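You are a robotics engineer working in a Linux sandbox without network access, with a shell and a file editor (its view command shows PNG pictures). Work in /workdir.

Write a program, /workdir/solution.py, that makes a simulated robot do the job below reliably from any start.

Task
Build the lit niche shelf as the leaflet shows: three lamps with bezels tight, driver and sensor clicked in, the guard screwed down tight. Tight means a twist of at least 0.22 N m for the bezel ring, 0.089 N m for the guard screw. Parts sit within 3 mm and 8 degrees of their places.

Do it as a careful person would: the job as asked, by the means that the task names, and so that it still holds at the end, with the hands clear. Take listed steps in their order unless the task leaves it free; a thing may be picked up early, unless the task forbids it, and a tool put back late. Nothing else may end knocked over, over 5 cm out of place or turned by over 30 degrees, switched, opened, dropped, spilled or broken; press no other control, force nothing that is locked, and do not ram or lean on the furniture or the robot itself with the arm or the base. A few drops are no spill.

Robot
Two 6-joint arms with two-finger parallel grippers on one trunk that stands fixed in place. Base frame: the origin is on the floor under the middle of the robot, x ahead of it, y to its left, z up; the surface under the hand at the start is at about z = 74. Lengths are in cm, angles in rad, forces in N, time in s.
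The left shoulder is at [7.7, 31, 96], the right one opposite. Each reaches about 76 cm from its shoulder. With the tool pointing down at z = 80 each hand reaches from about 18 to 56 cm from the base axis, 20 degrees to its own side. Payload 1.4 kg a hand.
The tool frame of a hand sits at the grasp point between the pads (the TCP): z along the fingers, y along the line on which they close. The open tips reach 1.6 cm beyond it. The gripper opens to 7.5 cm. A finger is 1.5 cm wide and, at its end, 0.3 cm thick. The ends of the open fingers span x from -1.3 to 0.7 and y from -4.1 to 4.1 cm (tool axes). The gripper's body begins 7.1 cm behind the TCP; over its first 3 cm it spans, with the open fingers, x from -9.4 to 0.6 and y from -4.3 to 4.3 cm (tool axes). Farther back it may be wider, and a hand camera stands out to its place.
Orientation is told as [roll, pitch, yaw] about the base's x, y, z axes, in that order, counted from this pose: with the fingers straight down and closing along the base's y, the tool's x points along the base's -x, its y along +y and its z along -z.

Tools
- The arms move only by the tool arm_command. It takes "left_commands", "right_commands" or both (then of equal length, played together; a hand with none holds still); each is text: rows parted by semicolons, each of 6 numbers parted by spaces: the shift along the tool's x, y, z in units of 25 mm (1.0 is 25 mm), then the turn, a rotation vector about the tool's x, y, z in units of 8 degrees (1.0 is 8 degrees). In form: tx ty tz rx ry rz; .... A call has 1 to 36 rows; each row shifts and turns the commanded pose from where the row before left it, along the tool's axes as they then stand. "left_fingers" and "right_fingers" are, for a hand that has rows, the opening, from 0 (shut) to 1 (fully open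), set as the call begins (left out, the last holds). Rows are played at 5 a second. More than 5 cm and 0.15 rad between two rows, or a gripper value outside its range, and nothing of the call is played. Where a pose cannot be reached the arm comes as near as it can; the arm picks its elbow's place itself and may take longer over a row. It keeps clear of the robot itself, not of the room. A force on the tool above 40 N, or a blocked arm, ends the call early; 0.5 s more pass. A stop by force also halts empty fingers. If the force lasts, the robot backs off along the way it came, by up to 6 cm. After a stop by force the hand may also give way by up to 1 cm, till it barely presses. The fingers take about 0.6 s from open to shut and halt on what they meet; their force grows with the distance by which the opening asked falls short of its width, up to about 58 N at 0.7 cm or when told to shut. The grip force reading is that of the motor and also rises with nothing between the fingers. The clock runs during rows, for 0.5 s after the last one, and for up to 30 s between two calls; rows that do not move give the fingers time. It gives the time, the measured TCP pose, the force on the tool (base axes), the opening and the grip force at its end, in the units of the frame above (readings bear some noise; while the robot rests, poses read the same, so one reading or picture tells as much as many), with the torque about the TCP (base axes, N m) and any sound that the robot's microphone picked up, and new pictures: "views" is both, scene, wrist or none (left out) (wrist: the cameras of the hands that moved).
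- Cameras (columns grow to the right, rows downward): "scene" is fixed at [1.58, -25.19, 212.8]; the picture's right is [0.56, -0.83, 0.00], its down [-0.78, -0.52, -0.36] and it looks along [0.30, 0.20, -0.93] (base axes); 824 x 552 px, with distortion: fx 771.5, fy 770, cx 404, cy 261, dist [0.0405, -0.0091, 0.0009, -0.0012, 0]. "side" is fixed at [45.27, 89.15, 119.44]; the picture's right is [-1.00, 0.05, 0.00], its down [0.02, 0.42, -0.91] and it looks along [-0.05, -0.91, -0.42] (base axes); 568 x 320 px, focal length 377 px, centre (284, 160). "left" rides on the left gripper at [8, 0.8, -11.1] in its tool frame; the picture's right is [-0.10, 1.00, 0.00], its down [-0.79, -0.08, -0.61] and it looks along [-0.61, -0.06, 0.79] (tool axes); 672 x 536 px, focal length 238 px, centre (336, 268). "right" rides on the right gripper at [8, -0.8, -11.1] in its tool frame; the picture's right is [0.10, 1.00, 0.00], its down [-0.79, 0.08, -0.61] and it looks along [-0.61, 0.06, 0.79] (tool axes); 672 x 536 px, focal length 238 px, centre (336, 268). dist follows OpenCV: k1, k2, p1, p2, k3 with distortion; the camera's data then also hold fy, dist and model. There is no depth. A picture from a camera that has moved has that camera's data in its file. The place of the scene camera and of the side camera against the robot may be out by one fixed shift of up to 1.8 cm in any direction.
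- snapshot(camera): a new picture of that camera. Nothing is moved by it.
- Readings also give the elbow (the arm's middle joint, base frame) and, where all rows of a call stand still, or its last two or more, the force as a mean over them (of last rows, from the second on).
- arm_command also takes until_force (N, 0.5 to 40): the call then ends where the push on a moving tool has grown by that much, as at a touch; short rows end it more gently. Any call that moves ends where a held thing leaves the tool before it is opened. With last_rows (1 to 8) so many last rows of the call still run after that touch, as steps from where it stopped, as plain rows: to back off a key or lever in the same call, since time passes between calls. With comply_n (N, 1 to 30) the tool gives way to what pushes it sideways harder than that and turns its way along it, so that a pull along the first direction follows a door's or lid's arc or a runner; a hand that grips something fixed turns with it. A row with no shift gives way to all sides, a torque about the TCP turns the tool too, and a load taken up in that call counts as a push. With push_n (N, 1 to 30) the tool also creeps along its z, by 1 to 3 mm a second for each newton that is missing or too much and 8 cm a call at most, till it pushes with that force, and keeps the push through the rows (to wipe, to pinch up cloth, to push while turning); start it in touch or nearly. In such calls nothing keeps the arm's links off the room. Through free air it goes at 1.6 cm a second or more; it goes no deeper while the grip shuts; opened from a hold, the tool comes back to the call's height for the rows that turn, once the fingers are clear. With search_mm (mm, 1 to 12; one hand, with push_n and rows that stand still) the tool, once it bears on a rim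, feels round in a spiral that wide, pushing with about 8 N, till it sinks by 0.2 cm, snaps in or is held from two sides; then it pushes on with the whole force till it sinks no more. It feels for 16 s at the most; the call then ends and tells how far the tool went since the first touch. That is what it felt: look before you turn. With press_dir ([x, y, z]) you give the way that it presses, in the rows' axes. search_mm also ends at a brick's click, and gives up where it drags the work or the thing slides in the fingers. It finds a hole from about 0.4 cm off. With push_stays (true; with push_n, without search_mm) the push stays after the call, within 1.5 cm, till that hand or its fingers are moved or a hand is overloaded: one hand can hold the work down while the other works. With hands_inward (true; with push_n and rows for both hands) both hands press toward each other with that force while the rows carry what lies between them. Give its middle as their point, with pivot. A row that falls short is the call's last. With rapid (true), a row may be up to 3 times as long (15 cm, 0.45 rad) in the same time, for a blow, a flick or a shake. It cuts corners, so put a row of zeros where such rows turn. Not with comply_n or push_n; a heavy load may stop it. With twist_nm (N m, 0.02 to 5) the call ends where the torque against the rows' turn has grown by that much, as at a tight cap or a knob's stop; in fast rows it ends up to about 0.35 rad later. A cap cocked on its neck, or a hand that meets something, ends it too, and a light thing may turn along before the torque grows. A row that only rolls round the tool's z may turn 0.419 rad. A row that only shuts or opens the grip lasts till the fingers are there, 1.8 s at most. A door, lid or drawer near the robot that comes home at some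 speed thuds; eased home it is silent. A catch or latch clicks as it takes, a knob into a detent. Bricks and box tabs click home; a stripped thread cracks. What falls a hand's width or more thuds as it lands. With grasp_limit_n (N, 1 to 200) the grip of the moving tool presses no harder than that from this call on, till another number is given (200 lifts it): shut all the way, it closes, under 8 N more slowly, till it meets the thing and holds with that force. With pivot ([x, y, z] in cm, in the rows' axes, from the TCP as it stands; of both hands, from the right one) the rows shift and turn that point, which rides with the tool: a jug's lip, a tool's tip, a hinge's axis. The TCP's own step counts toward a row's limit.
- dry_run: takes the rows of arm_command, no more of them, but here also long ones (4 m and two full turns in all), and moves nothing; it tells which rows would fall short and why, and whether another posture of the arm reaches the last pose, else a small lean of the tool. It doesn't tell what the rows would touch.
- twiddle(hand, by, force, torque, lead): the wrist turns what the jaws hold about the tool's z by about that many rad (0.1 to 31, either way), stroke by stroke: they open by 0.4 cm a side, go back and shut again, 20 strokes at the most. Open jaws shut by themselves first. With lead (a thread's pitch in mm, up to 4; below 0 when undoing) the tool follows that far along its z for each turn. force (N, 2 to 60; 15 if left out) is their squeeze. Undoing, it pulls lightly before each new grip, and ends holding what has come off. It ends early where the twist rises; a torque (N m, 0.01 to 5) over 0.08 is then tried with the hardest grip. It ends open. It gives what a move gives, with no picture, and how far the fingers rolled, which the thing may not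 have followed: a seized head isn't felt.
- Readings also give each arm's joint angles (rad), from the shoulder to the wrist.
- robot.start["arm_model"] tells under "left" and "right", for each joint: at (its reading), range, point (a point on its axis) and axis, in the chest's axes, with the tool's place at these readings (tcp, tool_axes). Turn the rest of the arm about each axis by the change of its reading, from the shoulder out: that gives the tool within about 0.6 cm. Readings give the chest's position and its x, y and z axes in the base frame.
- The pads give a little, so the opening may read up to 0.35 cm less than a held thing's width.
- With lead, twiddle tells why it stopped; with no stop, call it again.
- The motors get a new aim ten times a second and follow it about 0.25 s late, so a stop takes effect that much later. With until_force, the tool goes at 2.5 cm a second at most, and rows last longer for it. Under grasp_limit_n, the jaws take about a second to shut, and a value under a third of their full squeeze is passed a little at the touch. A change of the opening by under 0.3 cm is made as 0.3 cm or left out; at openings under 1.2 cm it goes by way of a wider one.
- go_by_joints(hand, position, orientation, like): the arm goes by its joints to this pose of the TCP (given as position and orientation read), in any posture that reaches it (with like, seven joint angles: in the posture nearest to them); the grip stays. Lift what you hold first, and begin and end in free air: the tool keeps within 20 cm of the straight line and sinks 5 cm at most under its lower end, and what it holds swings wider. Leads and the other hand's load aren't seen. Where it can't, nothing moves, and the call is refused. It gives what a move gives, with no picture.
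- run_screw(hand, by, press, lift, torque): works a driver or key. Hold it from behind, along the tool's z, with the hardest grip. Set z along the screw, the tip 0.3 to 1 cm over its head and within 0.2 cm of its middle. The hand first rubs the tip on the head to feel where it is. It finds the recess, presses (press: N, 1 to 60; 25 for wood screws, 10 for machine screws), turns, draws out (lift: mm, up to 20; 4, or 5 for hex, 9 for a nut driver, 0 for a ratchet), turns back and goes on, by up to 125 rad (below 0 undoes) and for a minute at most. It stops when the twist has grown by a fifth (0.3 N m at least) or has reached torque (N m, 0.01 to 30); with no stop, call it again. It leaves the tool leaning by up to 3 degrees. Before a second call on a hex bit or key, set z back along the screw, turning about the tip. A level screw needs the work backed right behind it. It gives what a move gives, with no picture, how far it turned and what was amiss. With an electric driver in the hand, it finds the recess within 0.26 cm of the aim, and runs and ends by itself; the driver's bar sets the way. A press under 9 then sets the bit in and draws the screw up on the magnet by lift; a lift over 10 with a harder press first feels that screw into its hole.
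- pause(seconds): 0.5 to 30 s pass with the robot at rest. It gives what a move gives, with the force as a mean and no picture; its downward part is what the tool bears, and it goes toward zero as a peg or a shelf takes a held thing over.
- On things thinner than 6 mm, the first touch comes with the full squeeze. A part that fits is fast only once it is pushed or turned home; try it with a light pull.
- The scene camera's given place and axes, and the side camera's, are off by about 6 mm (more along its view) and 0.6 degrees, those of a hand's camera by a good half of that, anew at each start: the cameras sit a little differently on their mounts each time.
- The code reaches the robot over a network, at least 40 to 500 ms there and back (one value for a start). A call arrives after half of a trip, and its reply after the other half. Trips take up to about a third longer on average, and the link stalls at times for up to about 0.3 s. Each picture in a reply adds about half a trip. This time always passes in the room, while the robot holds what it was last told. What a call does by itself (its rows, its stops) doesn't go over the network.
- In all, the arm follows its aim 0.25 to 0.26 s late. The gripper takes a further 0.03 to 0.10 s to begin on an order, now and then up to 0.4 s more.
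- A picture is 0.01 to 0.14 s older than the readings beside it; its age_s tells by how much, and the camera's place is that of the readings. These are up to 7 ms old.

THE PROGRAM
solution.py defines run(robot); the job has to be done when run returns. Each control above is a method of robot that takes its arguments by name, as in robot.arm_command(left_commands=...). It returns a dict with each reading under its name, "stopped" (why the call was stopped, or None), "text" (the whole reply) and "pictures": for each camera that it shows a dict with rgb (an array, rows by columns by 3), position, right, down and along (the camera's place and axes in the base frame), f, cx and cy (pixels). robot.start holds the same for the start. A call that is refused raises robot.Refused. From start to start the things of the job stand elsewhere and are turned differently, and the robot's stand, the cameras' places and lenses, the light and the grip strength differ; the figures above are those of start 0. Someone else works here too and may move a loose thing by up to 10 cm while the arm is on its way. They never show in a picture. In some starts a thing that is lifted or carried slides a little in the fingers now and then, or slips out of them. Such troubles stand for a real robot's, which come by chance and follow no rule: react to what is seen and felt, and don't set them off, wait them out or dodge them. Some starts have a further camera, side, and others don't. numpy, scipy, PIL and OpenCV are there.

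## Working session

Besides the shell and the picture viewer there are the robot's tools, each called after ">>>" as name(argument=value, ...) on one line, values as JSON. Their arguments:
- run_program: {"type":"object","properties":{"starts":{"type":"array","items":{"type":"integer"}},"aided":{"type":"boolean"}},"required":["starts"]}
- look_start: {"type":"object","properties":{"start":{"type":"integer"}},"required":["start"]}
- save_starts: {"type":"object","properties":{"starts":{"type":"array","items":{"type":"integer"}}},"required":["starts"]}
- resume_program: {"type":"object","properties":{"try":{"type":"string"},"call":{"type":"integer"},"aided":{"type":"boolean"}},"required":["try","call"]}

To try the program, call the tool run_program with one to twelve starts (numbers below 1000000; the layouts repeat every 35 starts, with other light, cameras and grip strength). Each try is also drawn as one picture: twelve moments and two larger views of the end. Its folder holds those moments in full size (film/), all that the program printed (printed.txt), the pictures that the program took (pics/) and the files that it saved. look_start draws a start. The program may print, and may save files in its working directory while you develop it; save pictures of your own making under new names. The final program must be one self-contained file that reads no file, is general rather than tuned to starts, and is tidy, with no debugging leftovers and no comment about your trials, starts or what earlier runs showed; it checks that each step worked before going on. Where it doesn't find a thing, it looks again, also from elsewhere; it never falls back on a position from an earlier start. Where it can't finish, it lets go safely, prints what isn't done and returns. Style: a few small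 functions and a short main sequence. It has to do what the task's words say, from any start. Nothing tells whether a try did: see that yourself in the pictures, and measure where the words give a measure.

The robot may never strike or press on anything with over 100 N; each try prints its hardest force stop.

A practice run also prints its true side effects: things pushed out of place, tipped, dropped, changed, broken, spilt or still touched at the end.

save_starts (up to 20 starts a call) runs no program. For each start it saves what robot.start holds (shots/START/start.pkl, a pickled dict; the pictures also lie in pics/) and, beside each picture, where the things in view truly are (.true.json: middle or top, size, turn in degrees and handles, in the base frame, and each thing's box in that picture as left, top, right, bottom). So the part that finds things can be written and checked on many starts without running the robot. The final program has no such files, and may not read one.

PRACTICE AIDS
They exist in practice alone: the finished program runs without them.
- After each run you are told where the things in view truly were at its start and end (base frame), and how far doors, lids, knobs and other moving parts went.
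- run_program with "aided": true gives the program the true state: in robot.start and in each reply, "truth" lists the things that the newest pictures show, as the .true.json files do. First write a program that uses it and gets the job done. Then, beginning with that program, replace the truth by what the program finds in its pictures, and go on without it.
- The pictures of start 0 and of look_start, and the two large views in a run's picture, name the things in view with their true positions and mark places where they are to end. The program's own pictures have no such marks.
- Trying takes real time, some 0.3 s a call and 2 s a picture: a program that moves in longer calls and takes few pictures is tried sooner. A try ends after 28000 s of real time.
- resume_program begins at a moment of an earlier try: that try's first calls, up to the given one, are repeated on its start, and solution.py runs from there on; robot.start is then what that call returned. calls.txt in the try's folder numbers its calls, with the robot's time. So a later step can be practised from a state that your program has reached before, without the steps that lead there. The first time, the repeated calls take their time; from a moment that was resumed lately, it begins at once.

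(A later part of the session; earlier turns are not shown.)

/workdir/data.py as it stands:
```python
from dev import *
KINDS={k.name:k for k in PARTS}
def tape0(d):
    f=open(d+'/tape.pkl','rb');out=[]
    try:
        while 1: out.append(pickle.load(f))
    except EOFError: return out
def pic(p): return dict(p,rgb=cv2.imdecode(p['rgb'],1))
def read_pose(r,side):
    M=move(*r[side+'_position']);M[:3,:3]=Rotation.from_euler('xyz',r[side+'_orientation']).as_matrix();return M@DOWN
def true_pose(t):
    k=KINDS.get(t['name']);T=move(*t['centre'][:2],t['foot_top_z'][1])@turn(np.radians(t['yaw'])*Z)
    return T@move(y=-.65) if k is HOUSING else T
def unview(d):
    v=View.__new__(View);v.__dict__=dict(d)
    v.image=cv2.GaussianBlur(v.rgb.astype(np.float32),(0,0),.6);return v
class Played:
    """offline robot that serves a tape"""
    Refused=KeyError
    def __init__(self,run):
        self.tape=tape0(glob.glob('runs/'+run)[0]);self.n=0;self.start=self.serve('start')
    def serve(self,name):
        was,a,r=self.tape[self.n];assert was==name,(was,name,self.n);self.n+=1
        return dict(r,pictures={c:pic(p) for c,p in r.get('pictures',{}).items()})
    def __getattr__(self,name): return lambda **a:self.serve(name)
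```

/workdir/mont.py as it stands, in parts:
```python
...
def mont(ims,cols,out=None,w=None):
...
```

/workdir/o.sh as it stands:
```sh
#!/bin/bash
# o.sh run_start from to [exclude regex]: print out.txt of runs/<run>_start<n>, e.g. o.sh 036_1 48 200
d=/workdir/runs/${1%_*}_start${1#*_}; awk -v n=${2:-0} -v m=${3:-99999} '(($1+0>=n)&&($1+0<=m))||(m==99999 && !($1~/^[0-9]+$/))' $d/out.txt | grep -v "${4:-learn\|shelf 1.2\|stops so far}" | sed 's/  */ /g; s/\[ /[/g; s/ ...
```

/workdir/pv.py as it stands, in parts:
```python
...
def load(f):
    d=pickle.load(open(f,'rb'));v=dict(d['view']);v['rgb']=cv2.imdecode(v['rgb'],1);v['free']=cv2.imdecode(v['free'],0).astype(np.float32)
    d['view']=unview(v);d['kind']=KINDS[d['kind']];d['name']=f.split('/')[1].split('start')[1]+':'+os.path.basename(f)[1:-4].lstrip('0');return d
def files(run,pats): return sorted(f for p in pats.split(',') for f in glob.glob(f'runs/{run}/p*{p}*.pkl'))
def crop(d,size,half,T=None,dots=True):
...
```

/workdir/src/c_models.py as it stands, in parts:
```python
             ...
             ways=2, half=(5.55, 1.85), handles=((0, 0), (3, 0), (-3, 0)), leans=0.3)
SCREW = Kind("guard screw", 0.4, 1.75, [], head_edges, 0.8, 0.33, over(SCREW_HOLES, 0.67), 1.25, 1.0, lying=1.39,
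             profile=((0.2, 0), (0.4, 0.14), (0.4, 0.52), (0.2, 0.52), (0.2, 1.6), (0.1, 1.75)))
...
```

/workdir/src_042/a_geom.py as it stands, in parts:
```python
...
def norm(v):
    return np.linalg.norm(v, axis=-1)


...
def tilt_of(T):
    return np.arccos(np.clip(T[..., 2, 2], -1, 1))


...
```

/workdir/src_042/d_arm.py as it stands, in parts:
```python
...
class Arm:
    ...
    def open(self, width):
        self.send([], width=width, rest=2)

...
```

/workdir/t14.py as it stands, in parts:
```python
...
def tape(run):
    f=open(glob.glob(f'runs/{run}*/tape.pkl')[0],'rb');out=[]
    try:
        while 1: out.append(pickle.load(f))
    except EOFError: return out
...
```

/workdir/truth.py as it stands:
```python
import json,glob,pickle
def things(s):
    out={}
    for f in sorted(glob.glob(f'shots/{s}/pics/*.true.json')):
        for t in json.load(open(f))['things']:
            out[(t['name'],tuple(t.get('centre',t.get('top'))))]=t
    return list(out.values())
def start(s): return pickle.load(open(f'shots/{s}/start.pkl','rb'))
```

View /workdir/v/a.png

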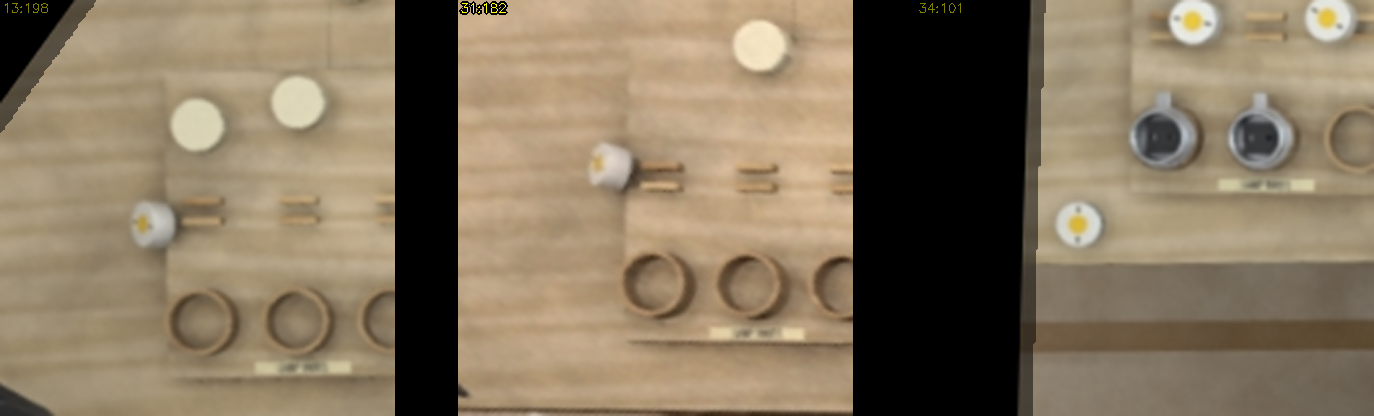

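```bash
cd /workdir; cat > t76.py <<'E'
from pv import *
tp=tape0('runs/042_start34')
for i in (31,32,33,34,35,36,37,38,156,158,160,161,162,163):
    n,a,r=tp[i]
    t=[(x['centre'],x.get('foot_top_z')) for x in r.get('truth') or [] if 'module' in x['name'] and x['centre'][0]<45]
    print(i,n,np.round(r['left_position'],1) if 'left_position' in r else '',r.get('left_width'),r.get('left_contact_force'),t)
ims=[]
for f in files('042_start34','0156,0158,0160'):
    d=load(f);ims.append(crop(d,400,160));print(d['hand'][:3,3],d['pose'][:3,3])
mont(ims,3,'v/a.png')
E
rm -f v/a.png; python3 t76.py
```

```text
31 arm_command [40.7 13.7 78.6] 4.09 [0.3, 0.5, -1.1] [([40.7, 14.3, 76.6], [75.2, 78.0])]
32 arm_command [33.7 50.6 80.3] 4.09 [-1.3, -1.0, 1.9] [([34.0, 49.4, 78.5], [77.1, 79.8])]
33 arm_command [33.7 51.  77.1] 4.09 [0.1, 0.5, 1.5] [([34.0, 49.7, 75.2], [73.9, 76.6])]
34 arm_command [33.7 50.9 77.1] 4.09 [-1.6, 0.3, 0.3] [([34.0, 49.7, 75.2], [73.9, 76.6])]
35 arm_command [33.8 51.  77. ] 5.77 [0.4, -0.3, 0.1] [([33.7, 49.3, 74.1], [72.9, 75.3])]
36 arm_command [33.6 50.9 79.9] 5.77 [0.3, 0.2, -0.6] [([33.7, 49.2, 73.6], [72.4, 74.8])]
37 arm_command [21.9 51.1 90.8] 5.77 [1.1, 0.2, -0.4] [([33.7, 49.2, 73.6], [72.4, 74.8])]
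38 go_by_joints [21.7 50.9 91.9] 5.77 [0.5, -0.9, -2.8] [([33.7, 49.2, 73.7], [72.5, 74.9])]
156 arm_command [34.  50.8 80.9] 7.49 [0.8, -0.4, 0.8] [([34.1, 49.7, 73.7], [72.5, 74.9])]
158 arm_command [31.1 48.8 80. ] 5.81 [-1.5, -0.8, -0.2] [([34.0, 49.7, 73.6], [72.4, 74.8])]
160 arm_command [33.6 50.8 76.7] 5.81 [-1.4, -1.3, -0.3] [([34.1, 49.6, 73.6], [72.4, 74.8])]
161 arm_command [33.8 50.6 75.2] 5.81 [-1.9, -1.3, 2.0] [([34.1, 49.6, 73.5], [72.3, 74.7])]
162 arm_command [33.8 50.6 75.2] 5.81 [-1.9, -1.5, 1.7] [([34.1, 49.7, 73.6], [72.4, 74.8])]
163 arm_command [33.7 50.7 75.2] 0.0 [2.3, 1.0, 1.2] []
[33.95  50.037 80.883] [33.924 49.975 74.675]
[31.357 48.334 80.53 ] [33.924 49.975 74.675]
[33.918 50.199 77.191] [33.663 49.999 74.683]
```

View /workdir/v/a.png

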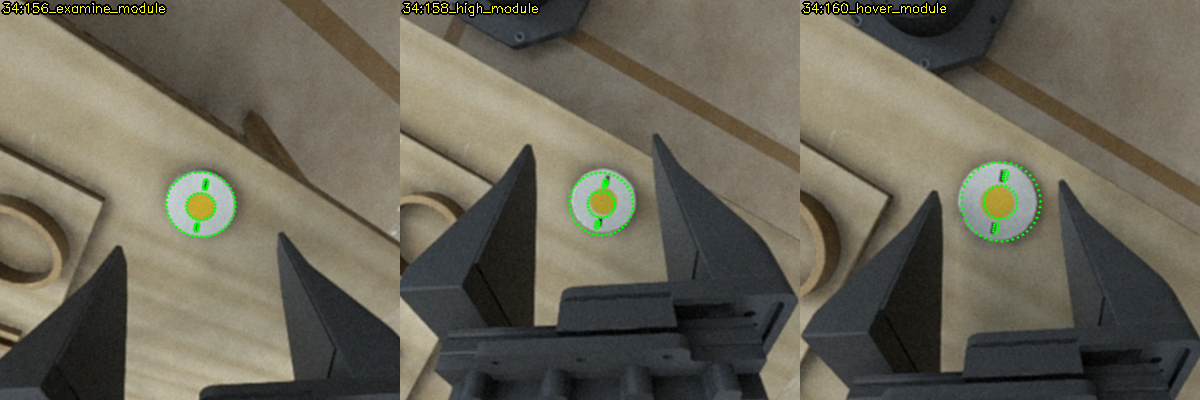

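```bash
cd /workdir; grep -H "plan light module" runs/0[34]*/out.txt | grep -v "None$" | sed 's/  */ /g' | cut -c1-200; cat > t77.py <<'E'
from truth import *
import collections
for name in ('light module','lamp housing','diffuser','bezel ring','touch sensor','plug-in driver','driver guard'):
    c=collections.Counter()
    for s in range(35):
        for t in things(s):
            if t['name'].endswith(name): c[tuple(t['foot_top_z'])]+=1
    print(name,sorted(c.items()))
E
python3 t77.py; grep -A3 -i "side effects\|fell\|floor" runs/042_start34/*.txt | head -20
```

```text
runs/036_start3/out.txt: 22 plan light module [37.11 17.06 76.54] tilt 47.0 left direct inf best 5.4 take 0.7 hand tilt 23.0 [22.75 -2.25 76.4 ]
runs/039_start3/out.txt: 22 plan light module [37.1 16.9 76.5] tilt 47.0 left direct inf best 5.4 take 0.7 hand tilt 23.0 (array([32.2, 54.5, 76.4]), np.float64(0.0))
runs/040_start3/out.txt: 22 plan light module [37.1 17. 76.4] tilt 47.0 left direct inf best 5.4 take 0.7 hand tilt 23.0 (array([32.2, 54.5, 76.4]), np.float64(0.0))
runs/041_start34/out.txt: 22 plan light module [40.6 14.4 76.2] tilt 0.0 left direct inf best 4.0 take 0.0 hand tilt 0.0 (array([33.8, 15. , 76.4]), np.float64(0.0))
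runs/042_start34/out.txt: 22 plan light module [40.6 14.4 76.2] tilt 0.0 left direct inf best 4.0 take 0.0 hand tilt 0.0 (array([33.8, 50. , 76.4]), np.float64(0.0))
runs/042_start34/out.txt: 156 plan light module [33.9 50. 74.7] tilt 0.0 left direct 32.3 best 22.6 take 15.5 hand tilt 30.0 (array([42. , 48.8, 76.4]), np.float64(0.0))
light module [((73.0, 78.3), 1), ((73.1, 77.9), 1), ((73.2, 77.9), 3), ((73.3, 77.2), 1), ((73.3, 78.4), 1), ((73.3, 78.5), 1), ((73.4, 77.0), 3), ((73.4, 78.3), 1), ((73.5, 78.2), 2), ((73.9, 76.8), 1), ((74.0, 76.4), 10), ((74.2, 78.0), 4), ((74.3, 77.9), 16), ((74.7, 77.7), 1), ((74.8, 77.4), 1), ((74.8, 77.5), 5), ((74.8, 77.6), 2), ((74.9, 77.3), 12), ((75.0, 77.4), 39)]
lamp housing [((73.2, 78.5), 1), ((73.3, 78.2), 1), ((73.4, 77.9), 1), ((73.4, 78.2), 1), ((73.5, 78.5), 1), ((73.5, 78.6), 1), ((73.5, 78.8), 1), ((73.6, 78.5), 1), ((73.7, 77.9), 1), ((73.7, 78.8), 1), ((73.8, 78.2), 1), ((74.0, 76.5), 2), ((74.9, 77.4), 2), ((74.9, 77.5), 90)]
diffuser [((73.7, 76.7), 1), ((73.7, 76.9), 1), ((73.7, 77.1), 1), ((73.7, 77.2), 2), ((73.8, 76.3), 3), ((73.8, 76.4), 2), ((73.8, 76.5), 1), ((73.8, 76.6), 1), ((73.8, 76.7), 2), ((73.9, 76.2), 1), ((73.9, 76.3), 1), ((73.9, 76.5), 1), ((73.9, 76.9), 1), ((74.0, 75.2), 27), ((74.0, 76.4), 1), ((74.0, 76.8), 1), ((74.9, 76.1), 58)]
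bezel ring [((73.6, 78.4), 1), ((73.7, 77.8), 1), ((73.7, 78.0), 1), ((73.7, 78.1), 3), ((73.7, 78.2), 1), ((73.8, 77.4), 1), ((73.8, 77.5), 2), ((73.8, 77.7), 1), ((73.8, 77.9), 1), ((73.8, 78.0), 4), ((73.9, 77.4), 1), ((73.9, 77.7), 1), ((74.0, 76.3), 4), ((74.0, 77.2), 1), ((74.0, 77.9), 1), ((74.9, 77.2), 81)]
touch sensor [((74.0, 76.2), 9), ((74.9, 77.1), 25), ((75.0, 77.2), 1)]
plug-in driver [((74.9, 78.3), 3), ((75.0, 78.2), 32)]
driver guard [((74.0, 75.3), 1), ((74.9, 76.2), 34)]
```

```bash
cd /workdir; for r in 036_3 039_3 040_3 041_34; do echo $r; grep "plan light module\|examine light module" runs/${r%_*}_start${r#*_}/out.txt | sed 's/  */ /g' | cut -c1-130 | head -6; done; ls runs/042_start34 | grep -v "^p0\|^p1" ; cat runs/042_start34/printed.txt | head; sed -n 30,40p runs/042_start34/calls.txt | cut -c1-200
```

```text
036_3
 22 examine light module left [36.97 17. 75.2 ] 0.9 [0.27 0.92 0.52] tilt 47.0
 22 plan light module [37.11 17.06 76.54] tilt 47.0 left direct inf best 5.4 take 0.7 hand tilt 23.0 [22.75 -2.25 76.4 ]
039_3
 22 examine light module left [37. 17. 75.2] 0.95 [0.3 0.8 0.5] tilt 47.0
 22 plan light module [37.1 16.9 76.5] tilt 47.0 left direct inf best 5.4 take 0.7 hand tilt 23.0 (array([32.2, 54.5, 76.4]), np.f
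040_3
 22 examine light module left [37. 17. 75.2] 0.92 [0.3 0.8 0.4] tilt 47.0
 22 plan light module [37.1 17. 76.4] tilt 47.0 left direct inf best 5.4 take 0.7 hand tilt 23.0 (array([32.2, 54.5, 76.4]), np.fl
041_34
 22 examine light module left [40. 14.6 75.2] 1.0 [ 0.6 -0.2 -0.2] tilt 0.0
 22 plan light module [40.6 14.4 76.2] tilt 0.0 left direct inf best 4.0 take 0.0 hand tilt 0.0 (array([33.8, 15. , 76.4]), np.flo
calls.txt
film
film.png
out.txt
pics
printed.txt
solution.py
tape.pkl
30 76.2 s arm_command
31 77.2 s arm_command
32 81.8 s arm_command
33 85.4 s arm_command
34 86.4 s arm_command
35 87.5 s arm_command
36 88.9 s arm_command
37 91.9 s arm_command
38 92.7 s go_by_joints
39 92.8 s snapshot
40 101.2 s arm_command
```

```bash
cd /workdir; cat > t78.py <<'E'
from pv import *
import os
for run in ('036_start3','039_start3','040_start3','041_start34'):
    if not os.path.exists(f'runs/{run}/tape.pkl'): print(run,'no tape');continue
    tp=tape0('runs/'+run);last=None
    for i in list(range(28,60))+[len(tp)-1]:
        if i>=len(tp): break
        n,a,r=tp[i]
        t=[(x['centre'],x.get('foot_top_z')) for x in r.get('truth') or [] if 'module' in x['name'] and x['centre'][0]<38]
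        if t!=last and t: print(run,i,r.get('left_width'),t)
        last=t
E
python3 t78.py | cut -c1-150 | head -40
```

```text
036_start3 28 4.11 [([37.4, 39.0, 76.2], [75.0, 77.4]), ([37.2, 31.0, 76.2], [75.0, 77.4]), ([37.2, 18.0, 75.9], [73.4, 78.3])]
036_start3 30 4.11 [([37.4, 39.0, 76.2], [75.0, 77.4]), ([37.2, 31.0, 76.2], [75.0, 77.4]), ([37.1, 18.1, 77.5], [75.0, 80.0])]
036_start3 31 4.11 [([37.4, 39.0, 76.2], [75.0, 77.4]), ([37.2, 31.0, 76.2], [75.0, 77.4]), ([23.1, -1.8, 78.4], [77.2, 79.7])]
036_start3 32 4.11 [([37.4, 39.0, 76.2], [75.0, 77.4]), ([37.2, 31.0, 76.2], [75.0, 77.4]), ([23.0, -1.7, 78.4], [77.2, 79.6])]
036_start3 33 4.11 [([37.4, 39.0, 76.2], [75.0, 77.4]), ([37.2, 31.0, 76.2], [75.0, 77.4]), ([23.4, -2.4, 76.0], [74.8, 77.3])]
036_start3 34 4.11 [([37.4, 39.0, 76.2], [75.0, 77.4]), ([37.2, 31.0, 76.2], [75.0, 77.4]), ([23.2, -2.2, 79.7], [78.4, 80.9])]
036_start3 35 4.11 [([37.4, 39.0, 76.2], [75.0, 77.4]), ([37.2, 31.0, 76.2], [75.0, 77.4]), ([23.2, -2.1, 82.1], [80.9, 83.4])]
036_start3 36 4.11 [([37.4, 39.0, 76.2], [75.0, 77.4]), ([37.2, 31.0, 76.2], [75.0, 77.4]), ([23.0, -1.9, 83.8], [82.5, 85.0])]
036_start3 37 4.11 [([37.4, 39.0, 76.2], [75.0, 77.4]), ([37.2, 31.0, 76.2], [75.0, 77.4]), ([20.6, -11.3, 80.2], [79.0, 81.4])]
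039_start3 no tape
040_start3 no tape
041_start34 32 4.06 [([33.8, 15.1, 78.5], [77.2, 79.8])]
041_start34 33 4.06 [([33.9, 15.2, 75.2], [74.0, 76.5])]
041_start34 35 5.74 [([33.9, 15.2, 75.2], [74.0, 76.4])]
041_start34 50 5.74 [([33.9, 15.1, 75.2], [73.8, 76.6])]
```

```bash
cd /workdir; cat > t79.py <<'E'
import glob,pickle,collections,numpy as np
for d in sorted(glob.glob('runs/03[6-9]*')+glob.glob('runs/04*')):
    seen={}
    for f in sorted(glob.glob(d+'/p*.pkl'))[::3]:
        try: t=pickle.load(open(f,'rb')).get('truth') or []
        except Exception: continue
        for x in t:
            c=x.get('centre')
            if c and (abs(c[1])>47.5 or c[2]<74.3) and c[2]<77 and 'foot_top_z' in x: seen[(x['name'],round(c[0]/2)*2,round(c[1]/2)*2)]=x['foot_top_z']
    if seen: print(d[5:],seen)
E
python3 t79.py | cut -c1-220 | head -40
```

```text
036_start0 {('touch sensor', 50, -48): [74.0, 76.2], ('light module', 34, 48): [74.0, 76.4]}
036_start1 {('light module', 30, 54): [74.0, 76.4], ('light module', 36, 52): [74.0, 76.4]}
036_start16 {('lamp housing', 28, 48): [74.9, 77.5]}
036_start4 {('lamp housing', 38, 52): [74.9, 77.5], ('light module', 48, 52): [75.0, 77.4], ('diffuser', 58, 50): [74.9, 76.1]}
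036_start6 {('lamp housing', 42, 50): [74.9, 77.5], ('light module', 50, 54): [73.2, 77.9], ('diffuser', 60, 50): [74.9, 76.1]}
036_start8 {('lamp housing', 30, 54): [74.0, 76.6], ('diffuser', 34, 58): [74.0, 75.2]}
036_start9 {('lamp housing', 38, 50): [74.9, 77.5], ('light module', 48, 50): [75.0, 77.4], ('diffuser', 60, 50): [74.9, 76.1]}
038_start4 {('lamp housing', 38, 52): [74.9, 77.5], ('light module', 48, 52): [75.0, 77.4], ('diffuser', 58, 50): [74.9, 76.1]}
039_start13 {('light module', 40, 50): [73.2, 77.9]}
039_start16 {('lamp housing', 28, 48): [74.9, 77.5]}
039_start20 {('lamp housing', 30, 52): [73.5, 78.5], ('light module', 46, 56): [73.3, 77.2], ('diffuser', 60, 52): [74.9, 76.1]}
039_start3 {('light module', 32, 54): [74.0, 76.4], ('bezel ring', 36, -50): [74.0, 76.3]}
039_start4 {('lamp housing', 38, 52): [74.9, 77.5], ('light module', 48, 52): [75.0, 77.4], ('diffuser', 58, 50): [74.9, 76.1]}
039_start7 {('lamp housing', 36, 48): [74.9, 77.5], ('light module', 46, 48): [75.0, 77.4], ('diffuser', 58, 50): [74.9, 76.1]}
039_start9 {('lamp housing', 38, 50): [74.9, 77.5], ('light module', 48, 50): [75.0, 77.4], ('diffuser', 60, 50): [74.9, 76.1]}
040_start13 {('light module', 40, 50): [73.2, 77.9]}
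040_start16 {('lamp housing', 28, 48): [74.9, 77.5]}
040_start20 {('lamp housing', 30, 52): [73.5, 78.5], ('light module', 46, 56): [73.3, 77.2], ('diffuser', 60, 52): [74.9, 76.1]}
040_start3 {('light module', 32, 54): [74.0, 76.4], ('bezel ring', 36, -50): [74.0, 76.3]}
040_start4 {('lamp housing', 38, 52): [74.9, 77.5], ('light module', 48, 52): [75.0, 77.4], ('diffuser', 58, 50): [74.9, 76.1]}
040_start7 {('lamp housing', 36, 48): [74.9, 77.5], ('light module', 46, 48): [75.0, 77.4], ('diffuser', 58, 50): [74.9, 76.1]}
040_start9 {('lamp housing', 38, 50): [74.9, 77.5], ('light module', 48, 50): [75.0, 77.4], ('diffuser', 60, 50): [74.9, 76.1]}
041_start0 {('touch sensor', 50, -48): [74.0, 76.2], ('light module', 34, 52): [74.0, 76.4], ('diffuser', 36, 52): [74.0, 75.2]}
041_start13 {('light module', 40, 50): [73.2, 77.9]}
041_start16 {('lamp housing', 28, 48): [74.9, 77.5], ('diffuser', 26, 56): [73.8, 76.3]}
041_start17 {('light module', 54, 50): [73.2, 77.9], ('diffuser', 36, 54): [74.0, 75.2]}
041_start19 {('niche shelf', 24, -40): [0.0, 2.8], ('driver guard', 20, -44): [2.9, 4.1], ('plug-in driver', 20, -44): [0.8, 3.9]}
041_start20 {('lamp housing', 30, 52): [73.5, 78.5], ('light module', 46, 56): [73.3, 77.2], ('diffuser', 60, 52): [74.9, 76.1]}
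041_start22 {('touch sensor', 52, -48): [74.0, 76.2]}
041_start24 {('lamp housing', 42, 50): [74.9, 77.5], ('light module', 54, 56): [73.9, 76.8], ('light module', 40, 58): [72.4, 74.8], ('light module', 132, 32): [-0.9, 5.1], ('light module', 44, 58): [74.0, 76.4], ('diffu
041_start34 {('plug-in driver', 36, -54): [73.3, 77.8]}
041_start7 {('lamp housing', 36, 48): [74.9, 77.5], ('light module', 46, 48): [75.0, 77.4], ('diffuser', 58, 50): [74.9, 76.1], ('diffuser', 34, 56): [74.0, 75.2], ('diffuser', 38, 56): [74.0, 75.2]}
042_start0 {('touch sensor', 50, -48): [74.0, 76.2], ('diffuser', 40, 48): [74.0, 75.2]}
042_start11 {('diffuser', 46, 48): [74.0, 75.2]}
042_start13 {('light module', 40, 50): [73.2, 77.9]}
042_start19 {('diffuser', 46, 48): [74.0, 75.2], ('diffuser', -4, 48): [0.0, 1.2]}
042_start20 {('lamp housing', 30, 52): [73.5, 78.5], ('light module', 46, 56): [73.3, 77.2], ('diffuser', 60, 52): [74.9, 76.1]}
042_start22 {('touch sensor', 52, -48): [74.0, 76.2], ('diffuser', 40, 50): [74.0, 75.2]}
042_start24 {('lamp housing', 42, 50): [74.9, 77.5], ('light module', 54, 56): [73.9, 76.8], ('diffuser', 72, 52): [74.0, 75.2], ('diffuser', 72, 48): [74.0, 75.2], ('diffuser', 42, 60): [74.0, 75.2]}
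042_start31 {('lamp housing', 30, 50): [73.4, 77.9], ('light module', 48, 50): [73.1, 77.9], ('diffuser', 40, 54): [74.0, 75.2]}
```

```bash
cd /workdir; cat > t78.py <<'E'
from pv import *
import os
run='041_start24'
tp=tape0('runs/'+run);last=None
for i,(n,a,r) in enumerate(tp):
        t=[(x['centre'],x.get('foot_top_z')) for x in r.get('truth') or [] if 'module' in x['name'] and 35<x['centre'][0]<47 and x['centre'][1]>52]
        if t!=last and t: print(i,r.get('left_width'),r.get('left_contact_force'),r.get('left_grasp_force'),t)
        last=t
for s in (24,34,3):
    print([ (t['name'],t.get('centre',t.get('top')),t.get('size')) for t in things(s) if 'table' in t['name'] or 'bench' in t['name'] or 'counter' in t['name']], {t['name'] for t in things(s)})
E
python3 t78.py | cut -c1-250 | head -40; grep -n "module" runs/041_start24/out.txt | grep "plan\|TROU" | sed 's/  */ /g' | cut -c1-190
```

```text
214 4.09 [-1.1, -0.3, 0.3] 29.1 [([41.1, 58.5, 78.7], [77.3, 80.1])]
215 4.09 [-0.6, 0.3, 0.2] 29.0 [([41.0, 58.5, 75.5], [74.1, 76.9])]
216 4.09 [0.8, 0.1, -1.1] 28.7 [([40.9, 58.4, 75.4], [74.0, 76.8])]
217 5.81 [-0.9, -1.6, 0.1] 0.0 [([40.7, 58.5, 73.6], [72.4, 74.8])]
218 5.81 [2.0, 1.3, -1.1] 0.1 [([40.7, 58.5, 73.7], [72.5, 74.9])]
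219 5.81 [2.8, 4.0, 0.0] 0.1 [([40.7, 58.5, 73.6], [72.4, 74.8])]
220 5.81 [-0.4, 1.4, -2.7] 0.0 [([40.7, 58.5, 73.7], [72.5, 74.9])]
221 None None None [([40.7, 58.5, 73.6], [72.4, 74.8])]
222 None None None [([40.6, 58.6, 73.5], [72.3, 74.8])]
223 7.49 [0.0, 1.1, 1.1] 0.1 [([40.6, 58.6, 73.7], [72.5, 74.9])]
224 7.49 [-1.0, -0.6, 0.5] 0.0 [([40.6, 58.6, 73.6], [72.4, 74.8])]
225 5.71 [-5.8, -3.2, 1.1] 0.1 [([40.7, 58.5, 73.5], [72.3, 74.7])]
226 5.71 [-0.9, -0.4, 1.0] 0.1 [([40.7, 58.5, 73.6], [72.4, 74.8])]
227 5.71 [-0.6, -0.1, 0.9] 0.0 [([40.6, 58.5, 73.6], [72.4, 74.8])]
228 5.71 [-0.2, 0.2, -0.2] 0.0 [([40.6, 58.5, 73.7], [72.4, 74.9])]
229 5.71 [-0.7, 0.6, 0.2] 0.0 [([40.6, 58.5, 73.6], [72.4, 74.8])]
230 5.71 [-0.4, -0.5, 1.5] 0.0 [([40.6, 58.4, 73.7], [72.5, 74.9])]
319 4.09 [-2.1, -1.8, 0.9] 28.5 [([43.3, 58.5, 78.1], [76.7, 79.5])]
320 4.09 [-0.5, -0.8, 2.6] 28.3 [([43.1, 58.7, 75.3], [73.9, 76.6])]
322 5.81 [-0.1, -0.5, 0.8] 0.1 [([43.2, 58.6, 75.2], [74.0, 76.4])]
323 5.81 [-0.9, 0.0, -0.4] 0.1 [([43.1, 58.6, 75.2], [74.0, 76.4])]
337 4.2 [-0.9, -0.4, -0.4] 12.2 [([43.0, 58.6, 75.4], [74.0, 76.8])]
339 4.2 [0.2, 0.4, -1.3] 29.0 [([42.8, 58.3, 76.6], [75.2, 77.9])]
[] {'light module', 'bezel ring', 'plug-in driver', 'diffuser', 'niche shelf', 'lamp housing', 'driver guard', 'touch sensor'}
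[] {'light module', 'bezel ring', 'plug-in driver', 'diffuser', 'niche shelf', 'lamp housing', 'driver guard', 'touch sensor'}
[] {'light module', 'bezel ring', 'plug-in driver', 'diffuser', 'niche shelf', 'lamp housing', 'driver guard', 'touch sensor'}
137: 160 plan light module [58.5 29.9 77.2] tilt 0.0 left direct 1.2 best 1.2 take 0.9 hand tilt 0.0 None
209: 210 TROUBLE the light module does not go in
212: 224 plan light module [40.4 58.9 74.7] tilt 0.0 left direct 15.8 best 15.8 take 14.1 hand tilt 6.0 None
220: 231 TROUBLE the fingers did not get the light module
224: 242 plan light module [52.3 32.2 77.4] tilt 0.0 left direct 0.3 best 0.3 take 0.1 hand tilt 0.0 None
250: 267 plan light module [54. 55.6 76.4] tilt 8.0 left direct 3.1 best 3.1 take 2.3 hand tilt 4.0 None
321: 315 TROUBLE the light module does not go in
324: 329 plan light module [43.2 58.8 76.4] tilt 0.0 left direct 0.1 best 0.1 take 0.1 hand tilt 0.0 None
358: 398 TROUBLE no loose light module is in sight
367: 448 TROUBLE no loose light module is in sight
376: 498 TROUBLE no loose light module is in sight
```

```bash
cd /workdir; cat > t80.py <<'E'
from pv import *
ims=[]
for run,pat in (('042_start31','0351,0353'),('040_start3','0022'),('040_start20','examine_module'),('041_start17','examine_module')):
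    for f in files(run,pat):
        d=load(f)
        if tilt_of(d['pose'])>0.3: ims.append(crop(d,300,50,dots=False))
mont(ims[:5],5,'v/a.png')
from truth import things
for s in range(35):
    print(s,[(t['name'].split()[-1],t['centre'][:2]) for t in things(s) if abs(t['centre'][1])<21 and t['centre'][0]<52 and 'shelf' not in t['name'] and t['foot_top_z'][0]<74.5],end='; ')
E
rm -f v/a.png; python3 t80.py | sed 's/[0-9]* \[\]; //g'
```

```text
0 [('module', [48.3, 15.4])]; 1 [('ring', [50.6, -10.4])]; 3 [('module', [37.2, 18.0]), ('ring', [26.8, -15.7])]; 18 [('module', [40.5, 14.9])]; 20 [('ring', [36.2, -5.0])]; 23 [('housing', [33.4, 14.4])]; 24 [('ring', [49.8, -4.4])]; 30 [('module', [44.6, 12.4])]; 32 [('module', [46.4, 20.4]), ('module', [38.3, 20.6])]; 34 [('module', [40.7, 14.3])]; 
```

View /workdir/v/a.png

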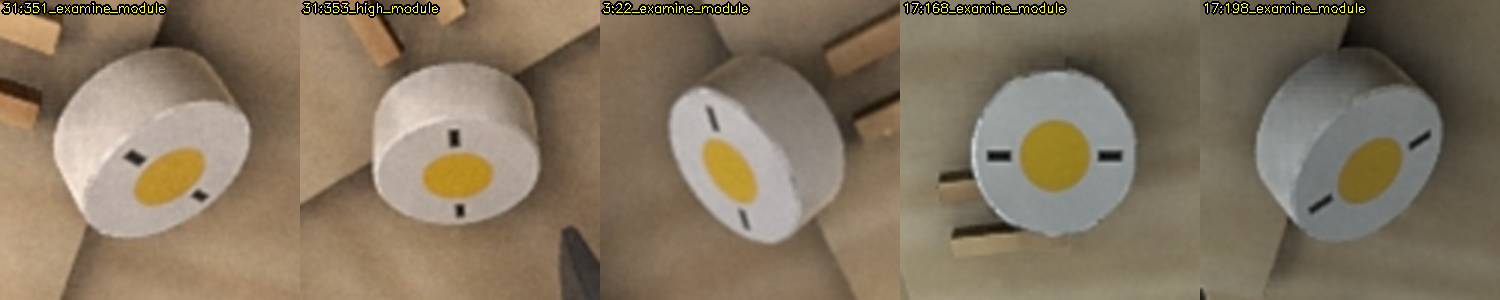

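```bash
cd /workdir; for s in 15 19 22; do echo "-- $s"; grep -v "learn\|shelf 1.2\|rehearse\|settle\|stops so far" runs/042_start$s/out.txt | awk '/===== screw0/{p=1} p' | grep -A2 "shove end" | grep -v "^--" | sed 's/  */ /g; s/\[ /[/g; s/guard screw//' | cut -c1-120 | head -14; done; grep -h "shove [lr]" runs/042_start{15,19,22}/out.txt | sed 's/  */ /g; s/\[ /[/g' | cut -c1-120
```

```text
-- 15
 800 shove end [5.3 2. 1.8]
 806 examine  right [72.8 -30.1 74.6] 0.15 [0.9 0.5 0.2] tilt 0.0
 810 examine  right [75.5 -29.3 73.6] 0.56 [-0.7 -0.2 1.4] tilt 80.0
 814 shove end [9.8 2.1 5.5]
 822 examine  right [71.5 -30. 75. ] 0.55 [2. 0.2 -0.4] tilt 80.0
 822 plan  [72.7 -29.4 74.7] tilt 80.0 right direct inf best 17.2 take 6.0 hand tilt 48.0 (array([47.6, -19.8, 75.4]), n
 826 shove end [8.4 1.6 3.2]
 834 examine  right [70.1 -30.3 74.6] 0.58 [1.4 0.1 0.2] tilt 80.0
 834 plan  [70.8 -29.6 75. ] tilt 80.0 right direct inf best 15.8 take 5.3 hand tilt 42.0 (array([48. , -14.7, 74.5]), n
 939 shove end [11.1 -3.3 6.9]
 945 examine  right [70.2 -29.3 75.3] 0.24 [2.3 0.2 0. ] tilt 0.0
 949 examine  left [80.7 21.5 73.6] 0.15 [-1.5 2.7 0.6] tilt 80.0
 997 shove end [11.7 3.1 6.5]
1003 examine  right [68.9 -30. 75.3] 0.21 [2.2 0.6 0.1] tilt 0.0
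-- 19
 921 shove end [10.9 -7.5 4.1]
 929 examine  right [69.7 -29.1 74.6] 0.53 [1. -0.7 0. ] tilt 80.0
 929 plan  [70.8 -29. 74.8] tilt 80.0 right direct inf best 15.7 take 5.3 hand tilt 42.0 (array([51.3, -24.3, 75.4]), np
 979 shove end [0.9 -21. -0.8]
 987 examine  right [50.2 -43.8 74.5] 0.41 [0. -0.2 0. ] tilt 80.0
 987 plan  [51. -44.3 74.7] tilt 80.0 right direct inf best 11.3 take 3.1 hand tilt 0.0 (array([43.3, -20.6, 75.4]), np.
1173 shove end [8.2 -6.6 3.1]
1179 examine  left [80.2 14.5 73.6] 0.07 [2.3 -3. 0.8] tilt 80.0
1185 examine  right [40.3 -1.3 76.4] 0.45 [-2.8 1.9 1.6] tilt 80.0
1219 shove end [8.8 -4.1 3.2]
1225 examine  left [80.2 14.5 73.6] 0.06 [2.4 -2.4 0.8] tilt 80.0
1231 examine  right [40.3 -1.3 76.4] 0.46 [-2.9 1.8 1.8] tilt 80.0
1267 shove end [8.3 7.7 2.4]
1273 examine  left [80.2 14.5 73.6] 0.05 [2.3 -3. 0.8] tilt 80.0
-- 22
 915 shove end [8.7 6. 5. ]
 921 examine  right [72.8 -37.5 75.1] 0.21 [1.2 0.4 -0.2] tilt 0.0
 923 examine  right [37.9 -7.9 76.4] 0.06 [-0.9 -2.5 0.7] tilt 80.0
 941 shove end [8.5 -6.6 5.5]
 947 examine  right [72.9 -35.2 74.7] 0.17 [0.8 -1.5 0.2] tilt 0.0
 951 examine  left [81.4 15.7 73.6] 0.08 [-0.6 2. 0.7] tilt 80.0
1001 shove end [10. -2.1 8.5]
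1009 examine  right [71.5 -36.4 74.9] 0.59 [1.4 0.3 0.3] tilt 80.0
1009 plan  [72.3 -36.8 75.3] tilt 80.0 right direct 8.5 best 8.5 take 5.8 hand tilt 50.0 None
1074 shove end [9.7 -5.5 6.5]
1082 examine  right [70.5 -35.1 74.7] 0.56 [1.6 -0.7 0.1] tilt 80.0
1082 plan  [71.6 -36.5 74.9] tilt 80.0 right direct 13.2 best 13.2 take 11.3 hand tilt 51.0 None
1086 shove end [10.2 -6.5 4.8]
1094 examine  right [69.5 -33.8 74.8] 0.48 [1. -0.9 0.3] tilt 80.0
 796 shove right [79.1 -29.9 75.1] [-4.8 -0.6 0. ] -18.6 tilt 61.0 lean 49.0
 810 shove right [76.6 -29.3 75.3] [-4.8 -0.6 0. ] -18.9 tilt 46.0 lean -46.0
 822 shove right [75.4 -29.9 75.4] [-4.8 -0.6 0. ] -20.8 tilt 46.0 lean 38.0
 935 shove right [75.7 -30.6 75.3] [-4.8 0.6 0. ] -7.7 tilt 46.0 lean 46.0
 993 shove right [74.7 -29.8 75.4] [-4.8 -0.6 0. ] -19.5 tilt 46.0 lean 38.0
1045 shove right [73.1 -29.7 75.4] [-4.8 -0.6 0. ] -22.2 tilt 46.0 lean 0.0
 207 shove left [77.1 19.2 75.3] [-5.4 -4.1 0. ] -14.5 tilt 54.0 lean 45.0
 917 shove right [73.2 -32.1 75.5] [-3.8 2.9 0. ] -19.0 tilt 46.0 lean 21.0
 975 shove right [53.5 -46. 75.6] [0. 4.3 0. ] 1.1 tilt 0.0 lean 0.0
1169 shove right [72.7 -33.7 75.5] [-2.9 3.8 0. ] -1.0 tilt 46.0 lean 21.0
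1215 shove right [72.4 -30.3 75.4] [-2.8 0.4 0. ] -2.6 tilt 46.0 lean 0.0
1263 shove right [71.5 -27.8 75.4] [-1.7 -2.2 0. ] -0.4 tilt 46.0 lean 0.0
 281 shove left [79.4 27.6 76.2] [-6.7 0.9 0. ] -11.3 tilt 61.0 lean -49.0
 291 shove left [80. 27.2 75. ] [-4.8 0.6 0. ] 0.4 tilt 61.0 lean -61.0
 911 shove right [78.6 -35.2 75.1] [-4.8 -0.6 0. ] -0.7 tilt 54.0 lean 54.0
 937 shove right [77.3 -37.8 75.3] [-3.8 2.9 0. ] -5.4 tilt 54.0 lean -45.0
 997 shove right [76.4 -36.9 75.3] [-4.8 0.6 0. ] -2.6 tilt 46.0 lean 46.0
1070 shove right [75.1 -36.5 75.4] [-4.4 1.8 0. ] -17.7 tilt 46.0 lean -38.0
1082 shove right [73.6 -36.7 75.5] [-3.8 2.9 0. ] -18.6 tilt 46.0 lean -21.0
```

```bash
cd /workdir; cat > t81.py <<'E'
from pv import *
ims=[]
for run,calls in (('042_start15',(804,943,1001,1053)),('042_start19',(1165,1211)),('042_start22',(919,945)),('042_start0',())):
    fs=files(run,'examine_screw')
    for c in calls:
        f=min(fs,key=lambda f:abs(int(os.path.basename(f)[1:5])-c-1));d=load(f);ims.append(crop(d,300,75))
mont(ims,4,'v/a.png')
E
rm -f v/a.png; python3 t81.py; ./o.sh 042_19 1160 1180 "learn\|shelf 1.2\|rehearse\|settle" 140
```

```text
1161 examine guard screw left [36.4 4.1 76.4] 0.11 [1.4 -1.8 1.3] tilt 0.0
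1165 examine guard screw right [44.8 -14.5 76.4] 0.16 [-1.9 1.5 0.7] tilt 80.0
1169 examine guard screw right [72. -32. 75.2] 0.51 [-0.1 0.1 -0.1] tilt 80.0
1169 plan guard screw [72.6 -31.6 75.2] tilt 80.0 right direct inf best 22.6 take 9.1 hand tilt 46.0 (array([33.2, -28.1, 74.5]), np.float64
1169 shove right [72.7 -33.7 75.5] [-2.9 3.8 0.] -1.0 tilt 46.0 lean 21.0
1172 shove down [2.7 -0.2 9.]
1173 shove end [8.2 -6.6 3.1]
1179 examine guard screw left [80.2 14.5 73.6] 0.07 [2.3 -3. 0.8] tilt 80.0
```

View /workdir/v/a.png

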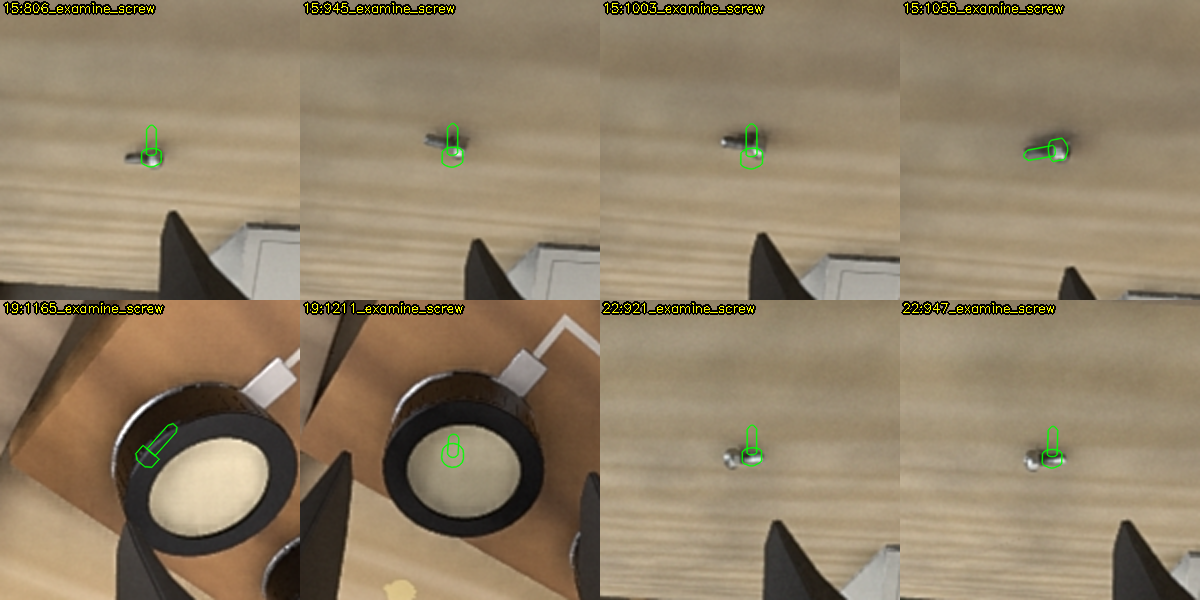

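```bash
cd /workdir; grep -B3 "has moved in" runs/042_start{5,7,11,19}/out.txt | grep "load\|TROUBLE" | sed 's/runs.042_start//; s/.out.txt//; s/  */ /g; s/\[ /[/g' | cut -c1-120 | head -24; cat > t82.py <<'E'
from pv import *
import re
ims=[]
for s in (5,7,11,19):
    run=f'042_start{s}'
    cs=[int(l.split()[0]) for l in open(f'runs/{run}/out.txt') if 'diffuser has moved' in l]
    for c in cs[:1]:
        for f in files(run,f'{c:04d}'): ims.append(crop(load(f),300,80))
for c in (654,): 
    for f in files('042_start34',f'{c:04d}'): ims.append(crop(load(f),300,90))
fs=[f for f in files('042_start34','sight_ring') if 660<int(os.path.basename(f)[1:5])<720]
for f in (fs[0],fs[2],fs[-1]): ims.append(crop(load(f),300,90))
mont(ims,4,'v/a.png')
E
rm -f v/a.png; python3 t82.py; ./o.sh 042_34 645 690 "learn\|shelf 1.2\|rehearse\|settle" 140
```

```text
5- 330 load True 0.38 21 [8.5 0.9 7.4 -2.5 -23.4 0.1]
5: 330 TROUBLE the diffuser has moved in the fingers
7- 311 load False 0.43 18 [-1.4 -0.1 0.7 -0.1 0.2 0. ]
7: 311 TROUBLE the diffuser has moved in the fingers
7- 974 load 0.46 [0.6 -0.5 0.5]
7: 974 TROUBLE the guard screw has moved in the fingers
11- 293 load True 0.28 16 [7.5 0.5 6.8 1. -25.1 -0.8]
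11: 293 TROUBLE the diffuser has moved in the fingers
19- 338 load False 0.32 13 [0.5 -0.7 0.4 -0.1 0. -0.1]
19: 338 TROUBLE the diffuser has moved in the fingers
 647 load False 0.91 63 [0.3 -0.1 -0.6 0.1 0.3 0.]
 648 off seat [0.8 0.1 2.1] [-0.2 0.1 0.2]
 650 load False 0.93 64 [0.3 -0.1 -0.5 0.1 -0.1 -0.]
 650 off seat [-0.4 1.8 3.] [0.1 0. 0.2]
 654 track bezel ring 0.34 [0.4 -0.8 -0.2] tilt 0.0
 654 TROUBLE the bezel ring is not where it was
 660 scene shelf 0.6153846153846154
 663 examine bezel ring left [42. 0.7 79.1] 0.9 [0.8 -1.4 0.] tilt 25.0
 663 plan bezel ring [43.1 -1.1 80.1] tilt 25.0 right direct 0.9 best 0.9 take 0.6 hand tilt 19.0 None
 667 track bezel ring 0.92 [-0.1 0. 0.] tilt 26.0
 670 track bezel ring 0.88 [-0.2 0.2 -0.1] tilt 26.0
 671 lowered [1.5 -0.4 0.7 0.5 -0.2 -0.2]
 673 shut 5.6 26.4
 676 load False 0.87 62 [-2. 0.1 -1.2 -0.6 -0.1 0.1]
 680 load False 0.93 66 [0.6 -0.1 -0.9 0. 0.1 -0.]
 681 off seat [-0.5 0.5 16.3] [0.2 -0.3 -0.1]
 683 load False 0.9 63 [0.4 -0. -0.5 0.1 0.1 -0.]
 683 off seat [-0.6 1.2 17.4] [0.1 -0.3 0.2]
 687 load False 0.94 66 [0.2 -0. -0.3 -0. 0.1 0.]
 688 off seat [-0. -0.4 16.8] [-0. -0.1 0.]
 690 load False 0.89 62 [0.1 -0.1 -0.2 0.1 0.1 -0.]
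 690 off seat [-1. -0. 17.6] [-0.1 -0.1 0.2]
```

View /workdir/v/a.png

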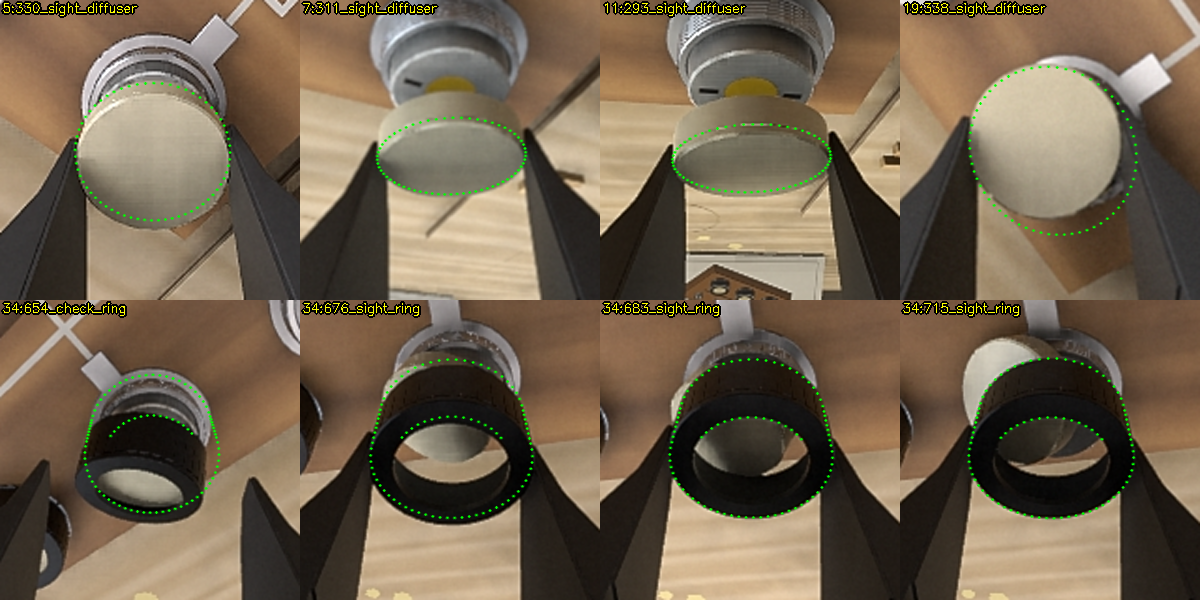

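```bash
cd /workdir; cat > t83.py <<'E'
from pv import *
def show(run,side,rng,names,near):
    tp=tape0('runs/'+run)
    for i in rng:
        n,a,r=tp[i]
        t=[(x['name'].split()[-1],x['centre'],x.get('foot_top_z')) for x in r.get('truth') or [] if any(k in x['name'] for k in names) and norm(np.array(x['centre'][:2])-near)<4.5]
        print(i,np.round(r.get(side+'_position',0),1),r.get(side+'_width'),r.get(side+'_contact_force'),t)
if __name__=='__main__':
    show('042_start34','right',range(647,656),('bezel','diffuser'),[42,0.5])
    show('042_start19','left',range(333,342),('diffuser',),[42,9])
E
python3 t83.py | cut -c1-200; ./o.sh 042_19 325 345 "learn\|shelf 1.2\|rehearse\|settle" 140;  ./o.sh 042_34 460 475 "learn\|shelf 1.2\|rehearse\|settle" 140
```

```text
647 [42.   1.7 82.7] 5.63 [0.1, -0.3, -0.2] []
648 [42.   1.8 80.9] 5.63 [-0.9, -0.6, 2.3] []
649 [41.9  1.9 80.9] 5.63 [6.1, 4.6, 2.7] []
650 [42.   1.8 80.9] 5.63 [2.0, 1.8, 2.8] []
651 [41.9  1.8 80.9] 5.63 [-1.6, -1.9, 0.2] []
652 [41.9  1.8 80.9] 7.31 [-0.8, 0.2, 0.1] []
653 [41.8  1.6 84. ] 7.31 [-2.5, -1.3, -1.4] []
654 [41.8  1.6 84. ] 7.31 [-1.0, 0.3, -1.4] []
655 [41.8  1.6 84. ] 7.31 [-0.9, 0.2, -0.3] []
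333 [45.5  8.5 80.2] 4.76 [1.2, 7.2, 17.3] [('diffuser', [45.1, 7.8, 79.0], [77.9, 80.1])]
334 [45.5  8.5 80.2] 4.76 [1.6, 6.4, 16.0] [('diffuser', [45.1, 7.8, 79.0], [77.9, 80.1])]
335 [44.7  7.6 80.4] 4.77 [-3.6, 8.6, 20.2] [('diffuser', [44.9, 7.5, 79.3], [78.0, 80.6])]
336 [45.6  7.2 80.4] 4.77 [-2.3, 8.9, 21.9] [('diffuser', [45.8, 7.0, 79.4], [77.9, 80.8])]
337 [45.6  7.3 80.4] 4.77 [-2.8, 8.8, 22.8] [('diffuser', [45.8, 7.0, 79.4], [77.9, 80.9])]
338 [45.6  7.3 80.4] 4.77 [-2.5, 7.6, 23.9] [('diffuser', [45.8, 7.0, 79.4], [77.9, 80.9])]
339 [45.6  7.2 80.7] 4.77 [0.9, 2.5, 10.0] [('diffuser', [45.8, 7.0, 79.4], [77.9, 80.9])]
340 [45.4  7.2 83.2] 4.77 [7.0, -1.0, -2.1] [('diffuser', [45.5, 7.0, 81.7], [80.3, 83.1])]
341 [45.4  7.3 86.7] 4.77 [0.1, 0.8, -1.1] [('diffuser', [45.5, 7.0, 85.2], [83.8, 86.6])]
 325 off seat [6.9 -1.8 14.4] [-1.3 1.6 1.1]
 327 load True 0.85 34 [4.4 -0.1 -4.6 -0.2 27.7 -3.6]
 327 off seat [2.8 10. 16.3] [-27.6 -8.5 0.2]
 331 load True 0.49 22 [-7.2 -0.4 3.3 0.4 -25.7 1.5]
 332 off seat [5.4 -1. 13.2] [-2.6 1.9 2.4]
 334 load True 0.82 33 [6.1 0.2 -7.6 0.2 26.8 -2.6]
 334 off seat [2.7 10.4 18.] [-28.2 -9.5 0.9]
 338 load False 0.32 13 [0.5 -0.7 0.4 -0.1 0. -0.1]
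 338 TROUBLE the diffuser has moved in the fingers
 340 TROUBLE in recovery there is no place for the diffuser
 342 TROUBLE in recovery there is no place for the diffuser
 344 TROUBLE in recovery there is no place for the diffuser
 462 load False 0.74 31 [-0.2 -0.1 0.3 0. -0. 0.]
 463 off seat [0.1 -1.5 10.4] [-0.9 -0.1 0.3]
 465 load False 0.79 33 [-0.1 0. 0.3 0.1 -0. 0.1]
 465 off seat [2.2 -0.3 11.3] [-1.1 -0.7 1.2]
 469 load False 0.71 30 [-0.2 -0.1 -0.1 0.1 0. 0.]
 470 off seat [-1.3 -2.7 13.4] [0.6 0.1 -0.2]
 472 load False 0.71 30 [0. -0. 0.1 0. 0. 0.]
 472 off seat [0.9 -2.6 15.1] [0.8 -0.6 1.]
 473 ! 1157.3 left ['stopped in row 5 (left hand): the force on the tool passed its limit at 40 N (the readings are from after the stop); th
 473 TROUBLE the left arm was stopped: stopped in row 5 (left hand): the force on the tool passed its limit at 40 N (the readings are from a
```

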